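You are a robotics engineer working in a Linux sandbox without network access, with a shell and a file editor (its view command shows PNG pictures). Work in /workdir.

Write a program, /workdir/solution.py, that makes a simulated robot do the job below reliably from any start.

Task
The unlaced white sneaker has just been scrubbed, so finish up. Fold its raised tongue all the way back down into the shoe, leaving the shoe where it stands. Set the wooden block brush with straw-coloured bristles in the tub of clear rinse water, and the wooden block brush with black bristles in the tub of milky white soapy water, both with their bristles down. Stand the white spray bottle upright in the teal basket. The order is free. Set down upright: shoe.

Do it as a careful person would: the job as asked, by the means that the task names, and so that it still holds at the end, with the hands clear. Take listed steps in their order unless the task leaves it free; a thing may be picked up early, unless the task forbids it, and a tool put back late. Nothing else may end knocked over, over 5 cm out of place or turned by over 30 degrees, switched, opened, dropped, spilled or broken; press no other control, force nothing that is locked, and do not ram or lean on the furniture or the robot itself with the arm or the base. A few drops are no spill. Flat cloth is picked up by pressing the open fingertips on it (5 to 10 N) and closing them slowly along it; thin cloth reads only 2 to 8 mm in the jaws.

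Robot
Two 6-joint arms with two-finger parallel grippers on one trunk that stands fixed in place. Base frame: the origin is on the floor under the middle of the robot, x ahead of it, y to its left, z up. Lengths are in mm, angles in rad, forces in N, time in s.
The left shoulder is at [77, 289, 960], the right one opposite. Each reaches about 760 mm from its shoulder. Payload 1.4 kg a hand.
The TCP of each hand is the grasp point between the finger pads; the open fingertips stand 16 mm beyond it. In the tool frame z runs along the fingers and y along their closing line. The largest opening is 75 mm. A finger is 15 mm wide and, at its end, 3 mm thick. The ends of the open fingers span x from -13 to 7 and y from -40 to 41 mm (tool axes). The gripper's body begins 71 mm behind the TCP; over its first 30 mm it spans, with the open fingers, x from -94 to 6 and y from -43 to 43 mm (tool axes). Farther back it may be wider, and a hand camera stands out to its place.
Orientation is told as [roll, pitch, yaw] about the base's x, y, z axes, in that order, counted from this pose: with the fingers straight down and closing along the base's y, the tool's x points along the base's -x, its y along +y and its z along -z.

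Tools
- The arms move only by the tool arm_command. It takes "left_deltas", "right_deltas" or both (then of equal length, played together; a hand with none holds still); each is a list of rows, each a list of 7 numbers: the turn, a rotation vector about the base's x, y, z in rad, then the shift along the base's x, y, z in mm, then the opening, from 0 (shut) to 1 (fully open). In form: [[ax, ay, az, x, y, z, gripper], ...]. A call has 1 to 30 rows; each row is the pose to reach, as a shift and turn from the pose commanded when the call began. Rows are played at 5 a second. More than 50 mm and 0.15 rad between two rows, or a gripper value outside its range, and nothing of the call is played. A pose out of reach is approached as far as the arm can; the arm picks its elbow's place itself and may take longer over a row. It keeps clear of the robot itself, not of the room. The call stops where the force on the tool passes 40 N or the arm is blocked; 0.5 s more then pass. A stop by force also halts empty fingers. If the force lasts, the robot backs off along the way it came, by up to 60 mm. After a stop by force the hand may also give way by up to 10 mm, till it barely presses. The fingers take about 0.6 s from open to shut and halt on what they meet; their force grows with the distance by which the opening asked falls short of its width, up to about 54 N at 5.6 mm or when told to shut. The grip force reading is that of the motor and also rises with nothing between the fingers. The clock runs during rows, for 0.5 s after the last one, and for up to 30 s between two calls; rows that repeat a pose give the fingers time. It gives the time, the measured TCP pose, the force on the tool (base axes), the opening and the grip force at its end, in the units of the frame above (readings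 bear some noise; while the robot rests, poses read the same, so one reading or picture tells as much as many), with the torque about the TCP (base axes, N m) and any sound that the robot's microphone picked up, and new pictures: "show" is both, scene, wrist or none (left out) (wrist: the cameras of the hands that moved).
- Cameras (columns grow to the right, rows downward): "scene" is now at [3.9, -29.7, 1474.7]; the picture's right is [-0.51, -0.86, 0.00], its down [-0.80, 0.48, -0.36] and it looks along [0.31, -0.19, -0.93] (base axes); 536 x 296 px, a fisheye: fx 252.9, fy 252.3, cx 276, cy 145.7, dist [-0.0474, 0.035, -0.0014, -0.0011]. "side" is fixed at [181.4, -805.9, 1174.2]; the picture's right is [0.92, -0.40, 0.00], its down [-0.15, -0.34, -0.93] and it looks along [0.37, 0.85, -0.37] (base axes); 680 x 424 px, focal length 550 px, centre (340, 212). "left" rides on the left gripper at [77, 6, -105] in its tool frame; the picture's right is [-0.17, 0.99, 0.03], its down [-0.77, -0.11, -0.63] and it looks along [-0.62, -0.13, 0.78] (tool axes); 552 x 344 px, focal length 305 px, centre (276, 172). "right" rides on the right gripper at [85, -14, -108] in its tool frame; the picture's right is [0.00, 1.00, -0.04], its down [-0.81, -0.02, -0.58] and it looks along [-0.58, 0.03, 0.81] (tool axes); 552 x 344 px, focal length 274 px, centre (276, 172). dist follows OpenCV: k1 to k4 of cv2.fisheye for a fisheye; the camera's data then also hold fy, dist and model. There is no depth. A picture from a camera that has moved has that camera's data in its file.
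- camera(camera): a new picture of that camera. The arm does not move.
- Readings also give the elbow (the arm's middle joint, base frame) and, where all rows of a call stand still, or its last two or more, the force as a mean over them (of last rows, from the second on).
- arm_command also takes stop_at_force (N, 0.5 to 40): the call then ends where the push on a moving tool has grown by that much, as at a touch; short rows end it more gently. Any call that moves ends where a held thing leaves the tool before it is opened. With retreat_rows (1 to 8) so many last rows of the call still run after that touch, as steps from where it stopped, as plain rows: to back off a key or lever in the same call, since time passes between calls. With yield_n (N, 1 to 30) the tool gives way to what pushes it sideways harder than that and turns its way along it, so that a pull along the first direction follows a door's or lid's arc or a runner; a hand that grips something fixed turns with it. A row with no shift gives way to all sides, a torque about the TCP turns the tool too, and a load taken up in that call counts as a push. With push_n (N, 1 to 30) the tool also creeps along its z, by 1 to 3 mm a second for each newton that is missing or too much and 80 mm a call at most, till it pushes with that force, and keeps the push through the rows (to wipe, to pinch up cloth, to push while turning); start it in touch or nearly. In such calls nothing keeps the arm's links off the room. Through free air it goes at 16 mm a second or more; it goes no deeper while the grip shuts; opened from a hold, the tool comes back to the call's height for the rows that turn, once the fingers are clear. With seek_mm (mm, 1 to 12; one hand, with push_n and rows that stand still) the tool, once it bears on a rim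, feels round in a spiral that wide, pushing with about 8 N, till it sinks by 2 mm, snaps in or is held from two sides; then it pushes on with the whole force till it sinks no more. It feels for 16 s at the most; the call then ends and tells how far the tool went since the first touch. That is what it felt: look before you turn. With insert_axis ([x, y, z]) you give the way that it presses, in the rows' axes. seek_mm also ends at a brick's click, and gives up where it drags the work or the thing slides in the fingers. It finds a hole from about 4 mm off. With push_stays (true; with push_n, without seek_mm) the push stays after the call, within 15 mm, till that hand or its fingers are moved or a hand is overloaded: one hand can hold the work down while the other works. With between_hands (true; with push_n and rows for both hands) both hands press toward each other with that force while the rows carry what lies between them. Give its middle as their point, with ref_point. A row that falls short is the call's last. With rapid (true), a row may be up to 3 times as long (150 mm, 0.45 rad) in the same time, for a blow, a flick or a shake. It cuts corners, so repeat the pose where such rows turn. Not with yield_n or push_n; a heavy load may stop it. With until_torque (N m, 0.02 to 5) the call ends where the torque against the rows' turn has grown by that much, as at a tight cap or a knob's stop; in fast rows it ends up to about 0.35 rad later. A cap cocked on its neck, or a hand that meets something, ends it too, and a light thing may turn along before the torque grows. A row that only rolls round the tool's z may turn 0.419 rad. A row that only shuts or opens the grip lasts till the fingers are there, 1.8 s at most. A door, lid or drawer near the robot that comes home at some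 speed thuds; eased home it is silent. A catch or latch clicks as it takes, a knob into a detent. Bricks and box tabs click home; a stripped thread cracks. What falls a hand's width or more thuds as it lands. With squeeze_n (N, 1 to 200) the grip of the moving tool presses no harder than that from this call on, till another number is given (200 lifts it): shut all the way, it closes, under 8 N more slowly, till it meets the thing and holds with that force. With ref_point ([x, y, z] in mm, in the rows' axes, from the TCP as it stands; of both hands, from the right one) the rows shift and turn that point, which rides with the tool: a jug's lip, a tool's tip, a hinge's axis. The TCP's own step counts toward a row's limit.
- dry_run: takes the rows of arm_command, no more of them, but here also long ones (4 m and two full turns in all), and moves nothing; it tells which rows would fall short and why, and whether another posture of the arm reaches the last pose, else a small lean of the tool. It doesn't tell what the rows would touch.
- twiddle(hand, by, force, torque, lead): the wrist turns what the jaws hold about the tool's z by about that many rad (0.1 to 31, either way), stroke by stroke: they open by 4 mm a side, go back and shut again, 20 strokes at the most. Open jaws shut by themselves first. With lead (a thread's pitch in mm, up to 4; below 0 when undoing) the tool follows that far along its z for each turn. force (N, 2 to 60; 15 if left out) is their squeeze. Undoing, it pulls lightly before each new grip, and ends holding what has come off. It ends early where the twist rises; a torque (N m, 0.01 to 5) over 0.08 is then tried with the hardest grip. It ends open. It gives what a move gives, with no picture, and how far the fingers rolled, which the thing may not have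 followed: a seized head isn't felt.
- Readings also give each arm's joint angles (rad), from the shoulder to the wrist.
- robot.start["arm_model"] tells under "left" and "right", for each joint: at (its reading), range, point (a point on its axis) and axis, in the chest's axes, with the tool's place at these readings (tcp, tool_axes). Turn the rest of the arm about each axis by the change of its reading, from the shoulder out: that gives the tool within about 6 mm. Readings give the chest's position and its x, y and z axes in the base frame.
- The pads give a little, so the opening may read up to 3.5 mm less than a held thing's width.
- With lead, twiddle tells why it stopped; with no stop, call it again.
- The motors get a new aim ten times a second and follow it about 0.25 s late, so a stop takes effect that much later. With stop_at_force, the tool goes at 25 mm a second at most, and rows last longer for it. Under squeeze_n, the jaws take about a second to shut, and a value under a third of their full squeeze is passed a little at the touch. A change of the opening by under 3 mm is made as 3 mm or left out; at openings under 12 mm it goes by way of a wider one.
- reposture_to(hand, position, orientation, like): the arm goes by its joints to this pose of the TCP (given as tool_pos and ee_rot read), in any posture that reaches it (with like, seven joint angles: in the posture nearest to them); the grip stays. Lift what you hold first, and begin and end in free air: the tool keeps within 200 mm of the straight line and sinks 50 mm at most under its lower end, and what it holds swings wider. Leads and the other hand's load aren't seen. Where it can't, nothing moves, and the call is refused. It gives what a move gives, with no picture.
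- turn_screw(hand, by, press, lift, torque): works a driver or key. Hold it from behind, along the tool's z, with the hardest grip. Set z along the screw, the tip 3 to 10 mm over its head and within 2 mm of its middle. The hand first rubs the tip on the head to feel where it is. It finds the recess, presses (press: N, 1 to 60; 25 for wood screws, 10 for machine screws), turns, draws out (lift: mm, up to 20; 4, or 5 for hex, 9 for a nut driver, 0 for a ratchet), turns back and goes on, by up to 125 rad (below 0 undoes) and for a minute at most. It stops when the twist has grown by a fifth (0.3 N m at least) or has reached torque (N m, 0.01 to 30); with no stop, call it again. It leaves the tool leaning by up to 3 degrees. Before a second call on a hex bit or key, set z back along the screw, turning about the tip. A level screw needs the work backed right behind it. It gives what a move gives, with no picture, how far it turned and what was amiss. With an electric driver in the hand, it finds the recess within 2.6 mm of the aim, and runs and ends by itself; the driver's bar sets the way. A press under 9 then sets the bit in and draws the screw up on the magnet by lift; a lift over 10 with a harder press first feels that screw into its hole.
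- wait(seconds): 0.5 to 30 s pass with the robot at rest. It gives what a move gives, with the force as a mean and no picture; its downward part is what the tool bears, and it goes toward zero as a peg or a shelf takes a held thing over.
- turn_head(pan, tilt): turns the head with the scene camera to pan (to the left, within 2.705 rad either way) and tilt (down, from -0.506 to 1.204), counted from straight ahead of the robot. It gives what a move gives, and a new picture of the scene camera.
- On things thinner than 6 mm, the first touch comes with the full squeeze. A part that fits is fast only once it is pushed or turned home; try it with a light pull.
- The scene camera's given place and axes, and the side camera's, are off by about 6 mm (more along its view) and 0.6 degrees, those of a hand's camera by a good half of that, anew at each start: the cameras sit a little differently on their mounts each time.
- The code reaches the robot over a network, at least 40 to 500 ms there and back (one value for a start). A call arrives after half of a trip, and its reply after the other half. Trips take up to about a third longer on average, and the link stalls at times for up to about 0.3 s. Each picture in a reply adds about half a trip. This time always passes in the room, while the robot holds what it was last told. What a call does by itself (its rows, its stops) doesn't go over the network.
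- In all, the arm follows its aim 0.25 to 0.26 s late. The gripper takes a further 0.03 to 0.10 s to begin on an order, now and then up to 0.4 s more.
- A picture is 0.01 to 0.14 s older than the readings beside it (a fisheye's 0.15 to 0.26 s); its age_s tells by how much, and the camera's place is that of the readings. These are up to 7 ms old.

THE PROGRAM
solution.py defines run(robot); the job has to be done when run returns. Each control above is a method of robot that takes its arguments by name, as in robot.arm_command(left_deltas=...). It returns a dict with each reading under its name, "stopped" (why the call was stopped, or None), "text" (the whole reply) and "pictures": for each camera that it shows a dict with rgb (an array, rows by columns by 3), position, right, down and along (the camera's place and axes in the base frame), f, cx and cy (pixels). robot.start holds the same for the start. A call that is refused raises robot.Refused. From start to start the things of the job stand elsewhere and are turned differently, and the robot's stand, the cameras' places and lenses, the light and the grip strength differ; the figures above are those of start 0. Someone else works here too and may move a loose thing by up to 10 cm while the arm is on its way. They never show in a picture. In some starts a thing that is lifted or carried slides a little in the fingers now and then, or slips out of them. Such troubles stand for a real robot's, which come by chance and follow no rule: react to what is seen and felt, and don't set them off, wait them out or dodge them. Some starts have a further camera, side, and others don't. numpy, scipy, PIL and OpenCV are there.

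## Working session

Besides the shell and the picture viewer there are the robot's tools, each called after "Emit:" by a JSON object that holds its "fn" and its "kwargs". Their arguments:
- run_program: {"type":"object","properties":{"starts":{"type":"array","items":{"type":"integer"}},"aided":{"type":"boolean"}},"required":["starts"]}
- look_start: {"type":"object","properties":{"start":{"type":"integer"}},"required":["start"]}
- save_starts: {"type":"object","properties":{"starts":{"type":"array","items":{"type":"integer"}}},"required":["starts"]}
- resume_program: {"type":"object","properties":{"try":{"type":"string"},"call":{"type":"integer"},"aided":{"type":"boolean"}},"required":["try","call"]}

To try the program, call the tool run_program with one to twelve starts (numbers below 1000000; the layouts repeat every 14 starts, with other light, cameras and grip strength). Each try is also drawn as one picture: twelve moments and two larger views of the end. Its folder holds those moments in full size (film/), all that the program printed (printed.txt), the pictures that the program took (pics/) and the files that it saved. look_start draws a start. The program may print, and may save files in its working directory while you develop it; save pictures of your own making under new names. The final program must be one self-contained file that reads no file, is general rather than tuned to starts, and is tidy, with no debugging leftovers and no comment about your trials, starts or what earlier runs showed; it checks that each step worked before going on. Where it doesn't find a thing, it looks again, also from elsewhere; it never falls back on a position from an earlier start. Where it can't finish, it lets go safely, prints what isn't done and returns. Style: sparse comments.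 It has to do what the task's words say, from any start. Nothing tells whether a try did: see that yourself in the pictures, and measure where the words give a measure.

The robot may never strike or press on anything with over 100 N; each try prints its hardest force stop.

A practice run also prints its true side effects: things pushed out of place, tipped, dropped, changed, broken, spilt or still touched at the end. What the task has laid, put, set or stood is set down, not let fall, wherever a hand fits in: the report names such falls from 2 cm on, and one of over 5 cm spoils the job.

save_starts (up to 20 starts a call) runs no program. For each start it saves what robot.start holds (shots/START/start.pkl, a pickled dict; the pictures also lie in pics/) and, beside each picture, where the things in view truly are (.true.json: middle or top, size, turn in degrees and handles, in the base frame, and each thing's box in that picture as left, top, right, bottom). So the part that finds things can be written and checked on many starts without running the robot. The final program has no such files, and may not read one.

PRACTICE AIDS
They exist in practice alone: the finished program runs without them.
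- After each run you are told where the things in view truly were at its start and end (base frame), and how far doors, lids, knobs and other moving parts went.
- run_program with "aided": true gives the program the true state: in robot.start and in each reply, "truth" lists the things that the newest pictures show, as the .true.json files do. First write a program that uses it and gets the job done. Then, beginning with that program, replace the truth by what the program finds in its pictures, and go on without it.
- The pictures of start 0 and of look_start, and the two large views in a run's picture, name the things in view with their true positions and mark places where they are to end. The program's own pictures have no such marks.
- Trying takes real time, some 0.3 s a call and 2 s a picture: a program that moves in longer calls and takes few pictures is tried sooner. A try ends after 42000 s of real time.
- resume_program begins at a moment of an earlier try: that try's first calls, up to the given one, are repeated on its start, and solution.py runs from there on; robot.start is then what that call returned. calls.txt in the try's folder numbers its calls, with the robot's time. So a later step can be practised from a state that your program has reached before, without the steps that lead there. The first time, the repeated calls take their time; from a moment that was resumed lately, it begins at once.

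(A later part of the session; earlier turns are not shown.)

View /workdir/dev/m.png

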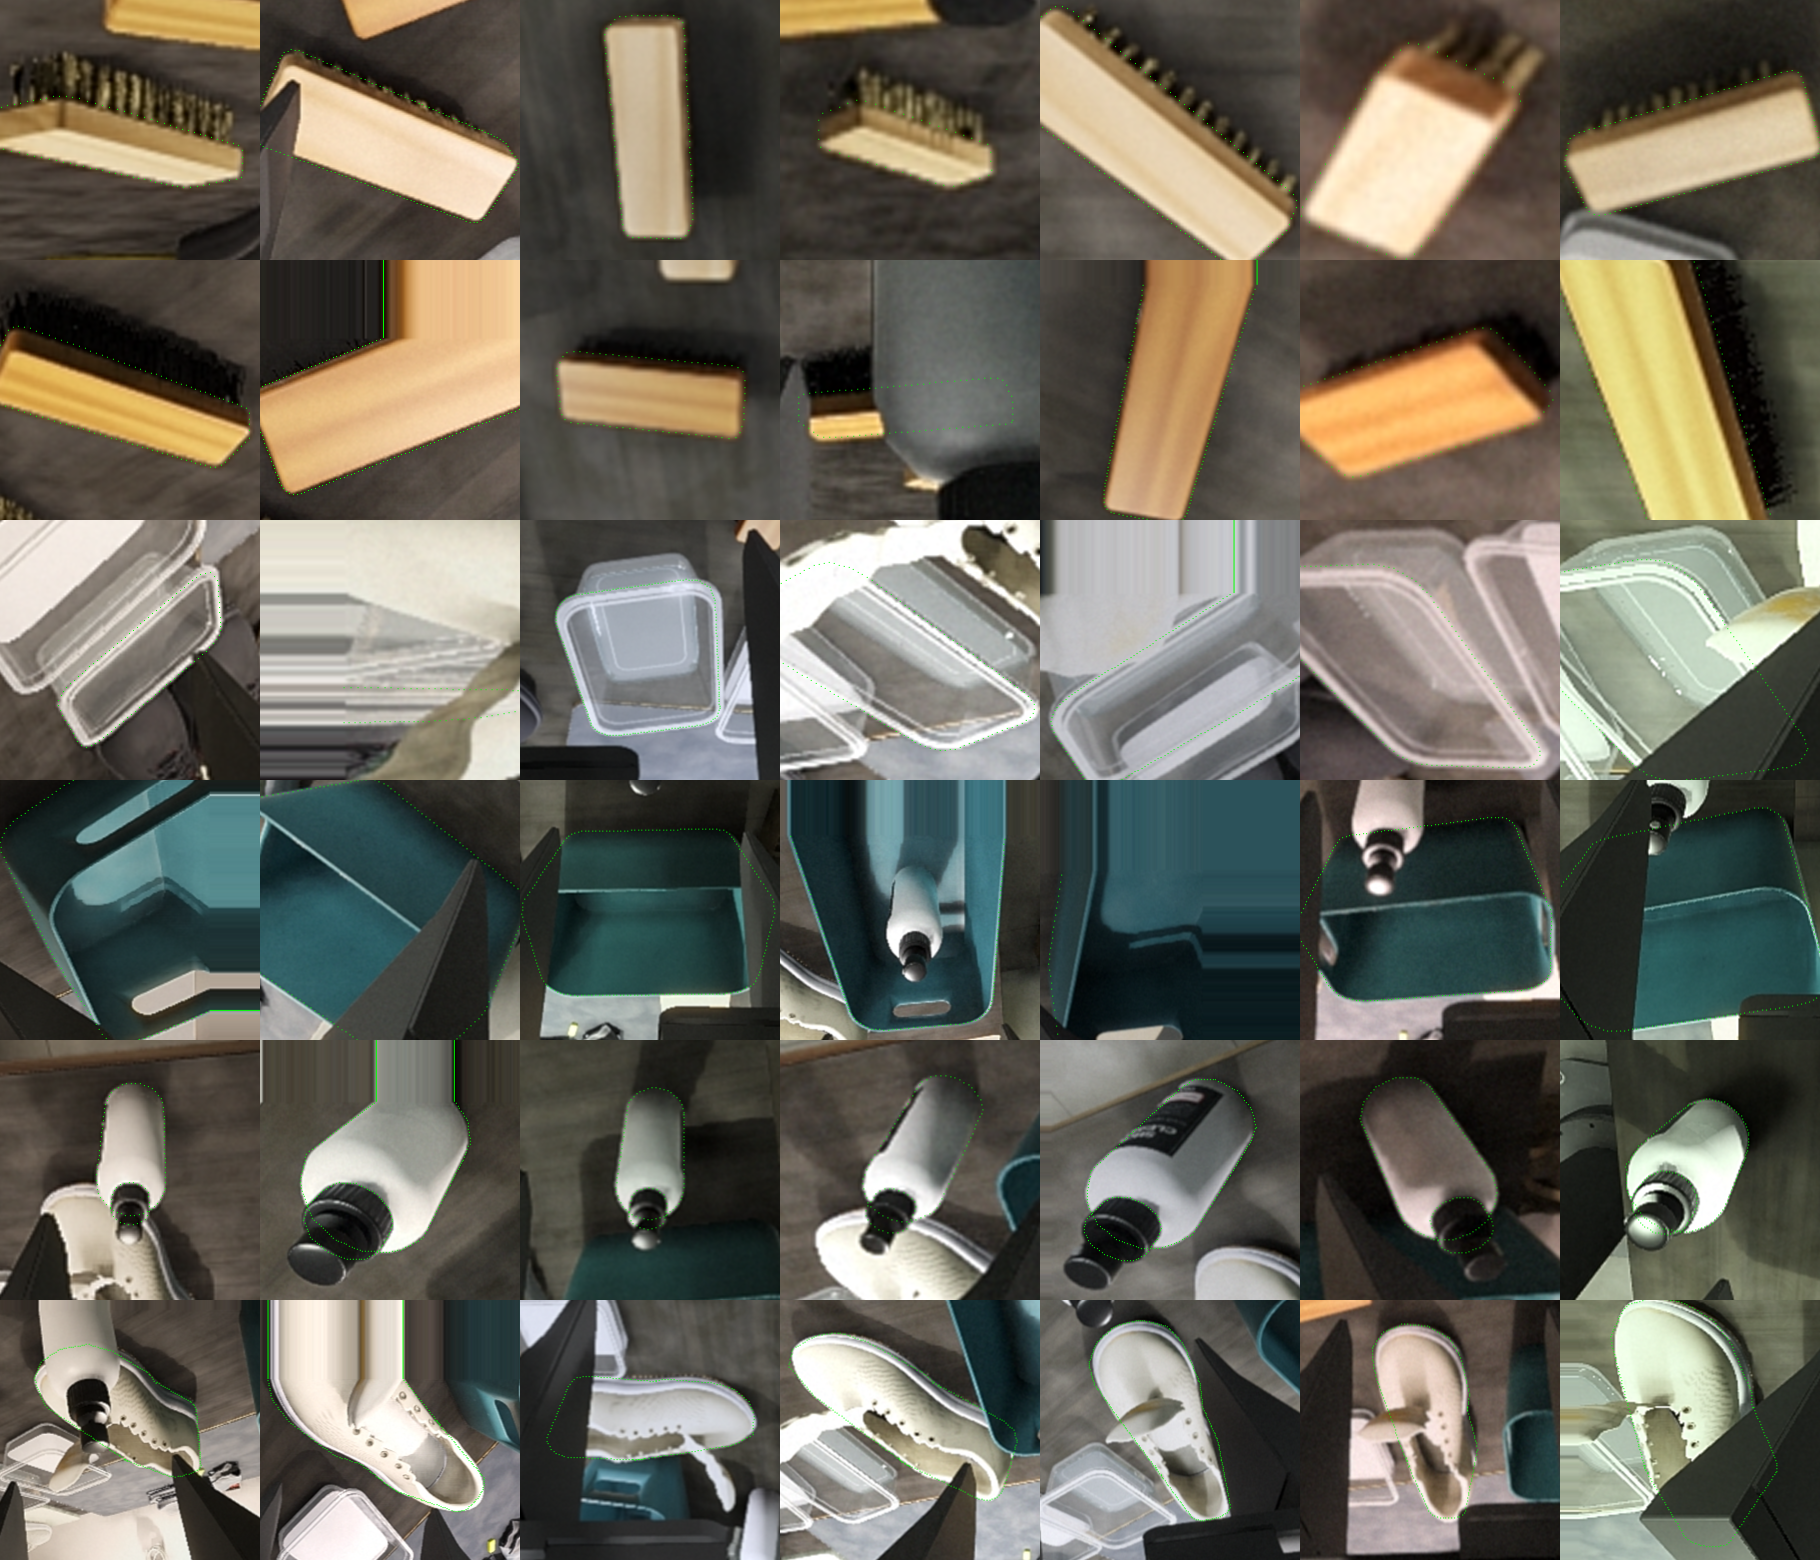

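```bash
cd /workdir && ls src dev && wc -l src/*.py && cat src/a_core.py && cat src/b_view.py
```

```text
dev:
ba.py
ba0.pkl
ba1.pkl
ba5.pkl
ba9.pkl
base0.py
build.sh
cache.py
e1.py
e2.py
harness.py
held.pkl
learn.py
lib.py
m.png
m_scene0.png
m_scene1.png
m_side0.png
m_side1.png
mont.py
slide.py
t1.py
t10.py
t11.py
t12.py
t13.py
t2.py
t3.py
t4.py
t5.py
t6.py
t7.py
t8.py
t9.py
tab.py
tab2.py
track.py
viz.py
x1.py

src:
a_core.py
b_view.py
c0_things.py
d_robot.py
e_job.py
  108 src/a_core.py
  293 src/b_view.py
   76 src/c0_things.py
   82 src/d_robot.py
  349 src/e_job.py
  908 total
"""Finish cleaning a sneaker: bottle into the basket, tongue down, brushes into their tubs."""
from copy import copy
from dataclasses import dataclass, replace
from itertools import product

import cv2
import numpy as np
from scipy.spatial.transform import Rotation

SIDES = {"left": 1, "right": -1}
OPENING = 75.0
DOWN = np.diag([-1.0, 1.0, -1.0])
UP = np.array([0.0, 0.0, 1.0])
DEG = np.pi / 180
norm = np.linalg.norm


class Trouble(Exception):
    """A step did not work out."""


# ---------------------------------------------------------------- geometry

def rot(vector):
    return cv2.Rodrigues(np.asarray(vector, float))[0]


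def rotvec(matrix):
    return Rotation.from_matrix(matrix).as_rotvec()


def heading(yaw):
    return np.array([np.cos(yaw), np.sin(yaw), 0.0])


def wrap(angle, period=2 * np.pi):
    return (angle + period / 2) % period - period / 2


def aim(yaw, tilt, roll=0.0):
    """Tool axes with the fingers leaning by tilt from straight down toward yaw."""
    return rot([0, 0, yaw]) @ rot([roll, 0, 0]) @ rot([0, -tilt, 0]) @ DOWN


def read_pose(reply, side):
    turn = Rotation.from_euler("xyz", reply[side + "_ee_rot"]).as_matrix()
    return np.array(reply[side + "_tool_pos"], float), turn @ DOWN


class Chain:
    """Kinematics of one arm in the angles azimuth, shoulder, elbow, wrist, side, twist."""

    def __init__(self, start, side):
        model = start["arm_model"][side]
        chest, origin = np.array(start["chest axes"]).T, np.array(start["chest position"])
        points = np.array(model["point"]) @ chest.T + origin
        tcp, axes = chest @ model["tcp"] + origin, chest @ np.array(model["tool_axes"]).T
        wrist = points[6] + axes[:, 2] * ((points[5] - points[6]) @ axes[:, 2])
        outward = np.cross(chest @ model["axis"][1], UP)
        self.base = np.r_[points[0, :2], points[1, 2]]
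        self.offset = axes.T @ (wrist - tcp)
        flat = (np.array([points[1], points[3], points[4], wrist]) - self.base) @ (outward + 1j * UP)
        self.root, self.lengths = flat[0], abs(np.diff(flat))
        bends = np.diff(np.r_[0, np.angle(np.diff(flat))]) + np.array(model["at"])[[1, 3, 4]]
        ranges = np.array(model["range"])
        self.low = np.r_[-2.0, bends - ranges[[1, 3, 4], 1], -1.4, ranges[6, 0]]
        self.high = np.r_[2.0, bends - ranges[[1, 3, 4], 0], 1.4, ranges[6, 1]]
        self.home = self.jacobian(*read_pose(start, side))

    def joints(self, q):
        flat = self.root + np.r_[0, np.cumsum(self.lengths * np.exp(1j * np.cumsum(q[1:4])))]
        return self.base + np.outer(flat.real, heading(q[0])) + np.outer(flat.imag, UP)

    def forward(self, q):
        axes = aim(q[0], q[1:4].sum() + np.pi / 2) @ rot([-q[4], 0, 0]) @ rot([0, 0, -q[5]])
        return self.joints(q)[-1] - axes @ self.offset, axes

    def inverse(self, point, axes):
        """Joint angles, and the room left to the limits (about in mm; below 0: out of reach)."""
        x, y, z = point + axes @ self.offset - self.base
        azimuth = np.arctan2(y, x)
        local = rot([0, 0, -azimuth]) @ axes @ DOWN
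        pitch = -np.arctan2(local[0, 2], local[2, 2]) - np.pi / 2
        span = complex(np.hypot(x, y), z) - self.root - self.lengths[2] * np.exp(1j * pitch)
        a, b = self.lengths[:2]
        elbow = -np.arccos(np.clip((abs(span) ** 2 - a * a - b * b) / (2 * a * b), -1, 1))
        shoulder = np.angle(span) - np.angle(a + b * np.exp(1j * elbow))
        q = np.array([azimuth, shoulder, elbow, pitch - shoulder - elbow,
                      -np.arcsin(np.clip(local[1, 2], -1, 1)), np.arctan2(local[1, 0], local[1, 1])])
        return q, min(150 * (q - self.low).min(), 150 * (self.high - q).min(), a + b - abs(span))

    def jacobian(self, point, axes):
        q, _ = self.inverse(point, axes)
        pitch = heading(q[0] + np.pi / 2)
        side = np.cross(pitch, axes[:, 2])
        turns = np.array([UP, pitch, pitch, pitch, side / norm(side), axes[:, 2]])
        levers = point - np.vstack([self.base, self.joints(q)[[0, 1, 2, 3, 3]]])
        return np.c_[turns, np.cross(turns, levers)].T

    def error_modes(self, point, axes):
        """Turns and shifts of the tool (6 x 10) from joint offsets, sag and a shifted base."""
        jacobian = self.jacobian(point, axes)
        sag = jacobian[:, 1] * (self.home[5, 1] - jacobian[5, 1]) / 400
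        jacobian[3:] -= self.home[3:]
        offsets = jacobian * np.array([0.45, 0.4, 0.55, 2.5, 2.0, 3.0])
        return np.c_[offsets * DEG, sag * 0.11 * DEG, np.eye(6, 3, -3) * [1.2, 3.7, 1.0]]


# ---------------------------------------------------------------- pictures

def finger_solids(width):
    """The two fingers as convex solids (their corners), in the tool frame."""
    tip, knee = [(7, 0, 13.5), (7, 2.3, 13.5), (-5, 0, 14)], [(7, 0, -13), (7, 7, -13), (-26, 0, -13)]
    root = [(7, 0, -49), (7, 22, -49), (-54, 0, -49)]
    return [(np.array(part) + [0, width / 2, 0]) * [1, sign, 1]
            for part, sign in product((tip + knee, knee + root), (-1, 1))]


def hand_solids(width):
    roots = [np.array(list(product((7, -94), sign * (width / 2 + np.array([0, 24])), (-48, -71))))
             for sign in (-1, 1)]
    return finger_solids(width) + roots + [np.array(list(product((7, -94), (-60, 60), (-64, -90))))]


class View:
    """A hand camera's picture and pose, which calibration may correct."""

    def __init__(self, picture, side, tool):
        self.side, self.tool = side, tool
        self.logs = np.log(np.asarray(picture["rgb"], np.float32) + 10)
        self.focal, self.middle = picture["f"], np.array([picture["cx"], picture["cy"]]) - 0.5
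        self.given_axes = np.array([picture[key] for key in ("right", "down", "along")], float).T
        self.given_origin = np.array(picture["position"], float)
        self.clear = np.ones(self.logs.shape[:2], np.uint8)
        self.cues, self.looks = {}, {}
        self.correct(np.zeros(6))

    def read_colours(self, cast):
        """Cues drop at the edge of a thing of that colour; looks tell (0 to 1) where the colour is."""
        red, green, blue = np.moveaxis(cv2.GaussianBlur(self.logs, (0, 0), 0.7) - cast, 2, 0)
        light = (red + green + blue) / 3
        low, high = np.percentile(light[self.clear > 0], (20, 95))
        bright = ramp(red, low + 0.25 * (high - low), low + 0.6 * (high - low))
        self.cues = {"white": light, "black": -light, "rim": light,
                     "teal": 2 * (green - red), "wood": 2.3 * red - 1.6 * blue}
        self.looks = {"white": bright * ramp(red - blue, 0.4, 0.2), "black": 1 - bright,
                      "rim": ramp(cv2.morphologyEx(light, cv2.MORPH_TOPHAT, np.ones((11, 11))), 0.05, 0.3) * bright,
                      "teal": ramp(green - red, 0.12, 0.3), "wood": bright * ramp(red - blue, 0.1, 0.28)}

    def correct(self, error):
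        self.error = error
        self.axes, self.origin = rot(error[:3]) @ self.given_axes, self.given_origin + error[3:]

    def project(self, points):
        local = (points - self.origin) @ self.axes
        return local[..., :2] * self.focal / np.maximum(local[..., 2:], 5) + self.middle

    def sample(self, image, points):
        """The image's values at an array (rows x columns x 3) of points in the room."""
        return pick(image, self.project(points))

    def silhouette(self, solids, margin=0):
        mask = np.zeros(self.clear.shape, np.uint8)
        for solid in solids:
            ahead = solid[(solid - self.origin) @ self.axes[:, 2] > 15]
            if len(ahead) > 2:
                hull = cv2.convexHull(np.round(self.project(ahead)).astype(np.int32))
                cv2.fillConvexPoly(mask, hull, 1)
                if margin:
                    cv2.polylines(mask, [hull], True, 1, 2 * margin)
        return mask > 0

    def outline(self, solids, spacing=4):
        """Points round the solids' joint silhouette: as blends of their corners, and outward normals."""
        corners = self.project(np.vstack(solids))
        ends = np.cumsum([0] + [len(solid) for solid in solids])
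        hulls = [a + cv2.convexHull(corners[a:b].astype(np.float32), returnPoints=False).ravel()
                 for a, b in zip(ends, ends[1:])]
        sides = [corners[np.roll(hull, -1)] - corners[hull] for hull in hulls]
        outward = [side[:, ::-1] * [1, -1] / (norm(side, axis=1)[:, None] + 1e-9) for side in sides]
        blends, normals, unit = [], [], np.eye(len(corners))
        for hull, side, normal in zip(hulls, sides, outward):
            marks = np.r_[0, np.cumsum(norm(side, axis=1))]
            stops = np.arange(1, marks[-1], max(spacing, marks[-1] / 200))
            share, index = np.modf(np.interp(stops, marks, np.arange(len(marks))))
            index, share = index.astype(int) % len(hull), share[:, None]
            blend = unit[hull[index]] * (1 - share) + unit[np.roll(hull, -1)[index]] * share
            beyond = blend @ corners + normal[index]
            free = np.all([(beyond @ n.T - (corners[h] * n).sum(1)).max(1) > 0 for h, n in zip(hulls, outward)], 0)
            blends.append(blend[free])
            normals.append(normal[index][free])
        return np.vstack(blends), np.vstack(normals)

    def edges(self, cue, pixels, normals, reach):
        """Where the cue drops most along each normal within reach (pixels), and by how much."""
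        steps = np.arange(-int(reach) - 2, int(reach) + 3)
        profile = pick(self.cues[cue], pixels[:, None] + normals[:, None] * steps[:, None])
        drop = profile[:, :-2] - profile[:, 2:]
        before, here, after = drop[:, :-2], drop[:, 1:-1], drop[:, 2:]
        merit = np.tanh(here / 0.6) * np.exp(-(steps[2:-2] / reach) ** 2) * (here >= np.maximum(before, after))
        best = np.arange(len(pixels)), merit.argmax(1)
        between = (after - before)[best] / np.maximum(2 * (2 * here - before - after)[best], 1e-3)
        return steps[2:-2][best[1]] + np.clip(between, -0.5, 0.5), here[best] * (merit[best] > 0)


def ramp(values, low, high):
    return np.clip((values - low) / (high - low), 0, 1).astype(np.float32)


def colour_cast(views):
    """A camera's tint, from what is bright in its pictures but not burnt out."""
    pixels = np.vstack([view.logs[view.clear > 0][::7] for view in views])
    pixels = pixels[pixels.max(1) < np.log(255)]
    pixels = pixels[pixels.min(1) > np.percentile(pixels.min(1), 85)]
    return np.median(pixels - pixels.mean(1, keepdims=True), 0)


def pick(image, pixels):
    return cv2.remap(image, pixels.astype(np.float32), None, cv2.INTER_LINEAR)


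def fit_outline(shape, count, sights, reaches):
    """Fits a shape to edges in pictures; gives its values and the share of its outline that is borne out.

    shape(values) gives convex solids by the cue that marks them; its values are in units of their spread.
    sights are views with masks of where the shape may show; reaches (mm) narrow the search step by step.
    """
    values, found, sought = np.zeros(count), 0, 0
    for reach in reaches:
        parts, nudged = shape(values), [shape(values + 0.02 * step) for step in np.eye(count)]
        normal, pull, found, sought = np.eye(count), -values, 0, 0
        for cue, solids in parts.items():
            corners = np.array([np.vstack(part[cue]) for part in [parts] + nudged])
            for view, clear in sights:
                blend, normals = view.outline(solids)
                pixels = view.project(blend @ corners)
                seen = pick(clear, pixels[:1])[0] > 0 if len(blend) else []
                if not np.any(seen):
                    continue
                pixels, normals = pixels[:, seen], normals[seen]
                scale = view.focal / norm(corners[0].mean(0) - view.origin)
                span = max(reach * scale, 2.5)
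                miss, drop = view.edges(cue, pixels[0], normals, span)
                trust = np.clip(drop / 0.15 - 0.4, 0, 1) / (1 + (1.6 * miss / span) ** 4)
                slope = ((pixels[1:] - pixels[0]) * normals).sum(2) / 0.02
                weighted = slope * trust / (0.5 * (span ** 2 + 4) * (1 + len(miss) / 40))
                normal, pull = normal + weighted @ slope.T, pull + weighted @ miss
                found, sought = found + trust.sum(), sought + len(trust)
        values = values + np.linalg.solve(normal, pull)
    return values, found / (sought + 10)


def table_grid(centre, half, cell, height):
    xs, ys = (np.arange(-h, h + cell / 2, cell) + c for c, h in zip(centre, np.broadcast_to(half, 2)))
    return np.stack(np.meshgrid(xs, ys, [height], indexing="ij"), -1)[:, :, 0]


class Calibration:
    """Finds the table's height and the arms' reading errors by matching the table's grain."""

    VIEW_NOISE = np.r_[[0.16 * DEG] * 3, [0.9] * 3]
    SLOTS = {"left": slice(1, 17), "right": slice(17, 33)}

    def __init__(self, chains):
        self.chains = chains
        self.views, self.links = [], []
        self.expected = np.r_[chains["left"].base[2] - 230, np.tile(4 * np.eye(16)[6], 2)]
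        self.state = self.expected.copy()

    @property
    def table(self):
        return self.state[0]

    def tool_error(self, side, point, axes):
        return self.chains[side].error_modes(point, axes) @ self.state[self.SLOTS[side]][:10]

    def true_pose(self, side, point, axes):
        error = self.tool_error(side, point, axes)
        return point + error[3:], rot(error[:3]) @ axes

    def reading_for(self, side, point, axes):
        pose = point, axes
        for _ in range(2):
            error = self.tool_error(side, *pose)
            pose = point - error[3:], rot(-error[:3]) @ axes
        return pose

    def camera_modes(self, view):
        """The camera's error as a linear function of the arm's state."""
        point, axes = view.tool
        modes = np.c_[self.chains[view.side].error_modes(point, axes), np.zeros((6, 6))]
        modes[3:] += np.cross(modes[:3].T, view.given_origin - point).T
        modes[:3, 10:13], modes[3:, 13:] = 0.3 * DEG * axes, axes
        return modes

    def find_mount(self, views):
        """The camera's shift on its bracket, from where the open fingers show in its pictures."""
        view, (point, axes) = copy(views[0]), views[0].tool
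        view.cues = {"black": -np.mean([other.logs.sum(2) for other in views], 0)}
        clear = (~view.silhouette([point + hand_solids(OPENING)[-1] @ axes.T], 30)).astype(np.uint8)
        shift, score = fit_outline(lambda v: {"black": [point + (s - 4 * v) @ axes.T for s in finger_solids(OPENING)]},
                                   3, [(view, clear)], (10, 8, 6, 4, 3, 2, 1, 1))
        if score > 0.6:
            self.expected[self.SLOTS[view.side]][13:] = 4 * shift

    def features(self, view):
        """Features of the picture as laid flat on the table: rays (camera axes) and descriptors."""
        cell = 1.5
        grid = table_grid((580, -100), (400, 600), cell, self.table)
        grey = view.sample(view.logs.mean(2), grid)
        near = norm(grid - view.origin, axis=-1) < 2.4 * (view.origin[2] - self.table)
        seen = (view.sample(view.clear, grid) * near).astype(np.float32)
        fine, coarse = (cv2.GaussianBlur(grey * seen, (0, 0), s) / (cv2.GaussianBlur(seen, (0, 0), s) + 1e-3)
                        for s in (0.8, 12))
        image = (128 + 120 * np.tanh(4 * (fine - coarse) * seen)).astype(np.uint8)
        sift = cv2.SIFT_create(2000, contrastThreshold=0.01)
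        found = sift.detect(image, cv2.erode(seen, np.ones((9, 9))).astype(np.uint8))
        upright = list({k.pt: cv2.KeyPoint(*k.pt, k.size, 0, 0, k.octave) for k in found}.values())
        if len(upright) < 12:
            return None
        keys, descriptors = sift.compute(image, upright)
        points = grid[0, 0] + np.array([(k.pt[1], k.pt[0], 0) for k in keys]) * cell
        return (points - view.origin) @ view.axes, descriptors

    def on_table(self, view, rays):
        rays = rays @ view.axes.T
        return view.origin + rays * (self.table - view.origin[2]) / rays[:, 2:]

    def match(self, one, other, gate):
        a, b = (self.on_table(view, view.features[0])[:, :2] for view in (one, other))
        close = (abs((a @ [1, 1j])[:, None] - b @ [1, 1j]) < gate).astype(np.uint8)
        pairs = cv2.BFMatcher().knnMatch(one.features[1], other.features[1], 2, close)
        pairs = np.array([(p[0].queryIdx, p[0].trainIdx) for p in pairs
                          if len(p) == 2 and p[0].distance < 0.72 * p[1].distance])
        if len(pairs) < 12:
            return
        _, flat = cv2.findHomography(a[pairs[:, 0]], b[pairs[:, 1]], cv2.RANSAC, 2.5)
        if flat is not None and flat.sum() >= 12:
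            pairs = pairs[flat.ravel() > 0]
            pairs = pairs[::1 + len(pairs) // 80]
            self.links.append((self.views.index(one), self.views.index(other),
                               one.features[0][pairs[:, 0]], other.features[0][pairs[:, 1]]))

    def add(self, views, gate=20):
        for view in views:
            view.correct(self.camera_modes(view) @ self.state[self.SLOTS[view.side]])
            view.features = self.features(view)
            earlier = [other for other in self.views if other.features]
            self.views.append(view)
            if view.features:
                for other in sorted(earlier, key=lambda v: norm(v.origin - view.origin))[:9]:
                    self.match(view, other, gate)
        self.solve(gate)

    def begin(self, views):
        for side in SIDES:
            self.find_mount([view for view in views if view.side == side])
        for gate in (130, 25):
            self.views, self.links = [], []
            self.add(views, gate)

    def link_terms(self, i, j, rays_i, rays_j):
        """Mismatch of matched points, as an angle in 1/400 rad, and its slope (table, two views)."""
        views = self.views[i], self.views[j]
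        hits = [self.on_table(view, rays) for view, rays in zip(views, (rays_i, rays_j))]
        gap = (hits[0] - hits[1])[:, :2]
        height = (views[0].origin[2] + views[1].origin[2]) / 2 - self.table
        blocks = []
        for view, hit, sign in zip(views, hits, (1, -1)):
            ray = hit - view.origin
            shift = sign * (np.eye(2, 3) - (ray[:, :2] / ray[:, 2:])[:, :, None] * UP)
            blocks += [np.cross(ray[:, None], shift), shift - gap[:, :, None] * UP / (2 * height)]
        slope = np.concatenate([-(blocks[1] + blocks[3])[:, :, 2:]] + blocks, 2)
        return gap * 400 / height, slope * 400 / height

    def solve(self, gate):
        count = len(self.state)
        prior = np.zeros((6 * len(self.views), count + 6 * len(self.views)))
        for i, view in enumerate(self.views):
            prior[6 * i:6 * i + 6, self.SLOTS[view.side]] = -self.camera_modes(view)
        prior[:, count:] = np.eye(len(prior))
        prior /= np.tile(self.VIEW_NOISE, len(self.views))[:, None]
        expected = np.r_[self.expected, np.zeros(len(prior))]
        damping = np.r_[0, np.ones(count - 1), np.zeros(len(prior))]
        for tolerance in np.r_[np.geomspace(gate / 3, 1.2, 10), 1.2, 1.2]:
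            values = np.hstack([self.state] + [view.error for view in self.views])
            normal = prior.T @ prior + np.diag(damping + 1e-4)
            pull = prior.T @ prior @ values + damping * (values - expected)
            for i, j, *rays in self.links:
                gap, slope = self.link_terms(i, j, *rays)
                weight = 0.5 / (1 + (gap ** 2).sum(1) / tolerance ** 2)
                weighted = (slope * weight[:, None, None]).reshape(-1, 13)
                slots = np.r_[0, count + 6 * i + np.arange(6), count + 6 * j + np.arange(6)]
                normal[np.ix_(slots, slots)] += weighted.T @ slope.reshape(-1, 13)
                pull[slots] += weighted.T @ gap.ravel()
            values -= np.linalg.solve(normal, pull)
            self.state = values[:count]
            for view, error in zip(self.views, values[count:].reshape(-1, 6)):
                view.correct(error)
```

```bash
cd /workdir && cat src/c0_things.py src/d_robot.py
```

```text
# ---------------------------------------------------------------- things

@dataclass
class Thing:
    """Something on the table: the middle of its foot, its length's direction, its three sizes."""
    kind: str
    foot: np.ndarray
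    yaw: float
    size: np.ndarray
    tongue: tuple = ()
    score: float = 0.0

    def place(self, points):
        return self.foot + np.asarray(points) @ rot([0, 0, self.yaw]).T

    def local(self, points):
        return (points - self.foot) @ rot([0, 0, self.yaw])

    @property
    def top(self):
        return self.foot + self.size[2] * UP

    def distance(self, points):
        local = self.local(points)
        length, width, height = self.size
        radius = width * {"bottle": 0.5, "shoe": 0.48, "basket": 0.18, "tub": 0.18}.get(self.kind, 0.1)
        corner = abs(local[..., :2]) - self.size[:2] / 2 + radius
        aside = norm(np.maximum(corner, 0), axis=-1) + np.minimum(corner.max(-1), 0) - radius
        if self.kind in WALLS:
            rim, floor = np.array(WALLS[self.kind]) * width
            aside = np.maximum(aside, -aside - np.interp(local[..., 2], [0, height], [floor, rim]))
        if self.kind == "shoe":
            height = height * np.interp(local[..., 0] / length, [-0.5, -0.2, 0.05], [0.42, 0.68, 1.0])
        above = local[..., 2] - height
        gap = np.hypot(np.maximum(aside, 0), np.maximum(above, 0)) + np.minimum(np.maximum(aside, above), 0)
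        for angle, share in product(self.tongue, (0.4, 0.65, 0.9)):
            gap = np.minimum(gap, norm(points - self.tongue_point(angle, share), axis=-1) - 0.075 * length)
        return gap

    def tongue_point(self, angle, share=1.0):
        """A point along the shoe's tongue when that is raised by angle; a shoe's yaw points to the heel."""
        slope = angle + TONGUE_SLOPE
        reach = TONGUE_LENGTH * share * np.array([np.cos(slope), 0, np.sin(slope)])
        return self.place(self.size[0] * (TONGUE_ROOT + reach))


# Inner wall of a container, inward from its outline, at the rim and at the floor (shares of its width).
WALLS = {"tub": (0.075, 0.16), "basket": (0.03, 0.11)}
# The tongue, in shares of the shoe's length.
TONGUE_ROOT, TONGUE_LENGTH = np.array([-0.194, 0, 0.26]), 0.4
TONGUE_SLOPE, TONGUE_OPEN = 28 * DEG, 115 * DEG


def hand_balls(width):
    """The hand with its camera as balls (x, y, z, radius) in the tool frame."""
    balls = [(x, y, -76, 13) for x, y in product((-5, -44, -84), (-46, -16, 16, 46))]
    balls += [(-44, 0, -125, 36), (-44, 0, -166, 38), (-80, 0, -170, 34)]
    balls += [(x, 0, -116, 8) for x in (10, 35, 60)] + [(90, y, -115, 15) for y in (-9, 9)]
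    for z, far, half in ((13, -10, 2.5), (3, -17, 3), (-8, -26, 4.5), (-20, -37, 6), (-33, -53, 8.5),
                         (-46, -72, 11), (-60, -88, 11)):
        for x, sign in product(np.linspace(7 - half, far, 3), (-1, 1)):
            balls.append((x, sign * (width / 2 + half), z, half))
    return np.array(balls, float)


def thing_balls(thing):
    """A brush or bottle as small balls along its edges, in the room."""
    if thing.kind == "bottle":
        ring = [heading(a) / 2 for a in np.arange(8) * np.pi / 4]
        shares = [p + z * UP for p in ring for z in (0, 0.35, 0.7)]
    else:
        shares = list(product((-0.5, 0, 0.5), (-0.5, 0.5), (0, 1)))
    points = thing.place(np.array(shares) * (thing.size - 6) + 3 * UP)
    return np.c_[points, np.full(len(points), 3.0)]


# ---------------------------------------------------------------- the robot

class Body:
    """Moves the arms in calibrated poses and takes pictures."""

    def __init__(self, robot):
        self.robot, self.reply = robot, robot.start
        self.chains = {side: Chain(robot.start, side) for side in SIDES}
        self.calibration = Calibration(self.chains)
        self.opening = {side: min(self.width(side), OPENING) for side in SIDES}
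        self.commanded = {side: read_pose(self.reply, side) for side in SIDES}

    def pose(self, side):
        return self.calibration.true_pose(side, *read_pose(self.reply, side))

    def width(self, side):
        return self.reply[side + "_gripper_width"]

    def force(self, side):
        return np.array(self.reply[side + "_ft_force"], float)

    def solve(self, side, point, axes):
        return self.chains[side].inverse(*self.calibration.reading_for(side, point, axes))

    def swing(self, side, start, goal, count=16):
        """Poses from start to goal with all joints turning evenly."""
        first, last = self.solve(side, *start)[0], self.solve(side, *goal)[0]
        return [self.calibration.true_pose(side, *self.chains[side].forward(q))
                for q in np.linspace(first, last, count + 1)[1:]]

    def command(self, side, poses, **options):
        """Sends poses, given as readings; tells whether nothing stopped the arm."""
        point, axes = self.commanded[side]
        rows = [[*map(float, np.r_[rotvec(b @ axes.T), a - point, self.opening[side] / OPENING])] for a, b in poses]
        self.reply = self.robot.arm_command(**{side + "_deltas": rows}, **options)
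        cut_short = self.reply["stopped"] or "out of reach" in self.reply["text"]
        self.commanded[side] = read_pose(self.reply, side) if cut_short else poses[-1]
        return not self.reply["stopped"]

    def follow(self, side, poses, speed=170, **options):
        """Goes through the poses at an even pace (mm/s); tells whether nothing stopped the arm."""
        poses = [self.commanded[side]] + [self.calibration.reading_for(side, *p) for p in poses]
        legs = [(b[0] - a[0], rotvec(b[1] @ a[1].T)) for a, b in zip(poses, poses[1:])]
        marks = np.r_[0, np.cumsum([max(norm(shift), 280 * norm(turn), 1e-6) for shift, turn in legs])]
        count = int(np.ceil(marks[-1] * 5 / speed))
        steps = np.r_[0.4, np.ones(count - 1), 0.45, 0.15, 0]
        path = []
        for place in np.interp(np.cumsum(steps) / count * marks[-1], marks, np.arange(len(marks))):
            leg = min(int(place), len(legs) - 1)
            (point, axes), (shift, turn) = poses[leg], legs[leg]
            path.append((point + shift * (place - leg), rot(turn * (place - leg)) @ axes))
        return all(self.command(side, path[first:first + 30], **options) for first in range(0, len(path), 30))

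    def settle(self, side, point, axes, within=2.0):
        """Takes out what the soft joints have left of a move, sideways."""
        for _ in range(2):
            miss = (point - self.pose(side)[0]) * [1, 1, 0]
            if norm(miss) > within:
                self.command(side, [shifted(self.commanded[side], 0.8 * miss)] * 2)

    def jaws(self, side, opening, **options):
        self.opening[side] = np.clip(opening, 0, OPENING)
        self.command(side, [self.commanded[side]] * 3, **options)

    def arm_solids(self, side):
        point, axes = read_pose(self.reply, side)
        chain = self.chains[side]
        joints = np.vstack([chain.joints(chain.inverse(point, axes)[0]), point + axes @ [-44, 0, -110]])
        ball = np.vstack([np.eye(3), -np.eye(3), 0.6 * np.array(list(product((-1, 1), repeat=3)))])
        links = [np.vstack([a + 58 * ball, b + 58 * ball]) for a, b in zip(joints, joints[1:])]
        camera = np.vstack([joints[-1] + 25 * ball, point + axes @ [90, 0, -115] + 32 * ball])
        return links + [camera] + [point + solid @ axes.T for solid in hand_solids(self.width(side))]

    def hand_view(self, side):
        point, axes = read_pose(self.reply, side)
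        view = View(self.robot.camera(camera=side)["pictures"][side], side, (point, axes))
        view.clear[view.silhouette([point + s @ axes.T for s in hand_solids(self.width(side))], 13)] = 0
        for other in SIDES.keys() - {side}:
            view.clear[view.silhouette(self.arm_solids(other), 15)] = 0
        return view
```

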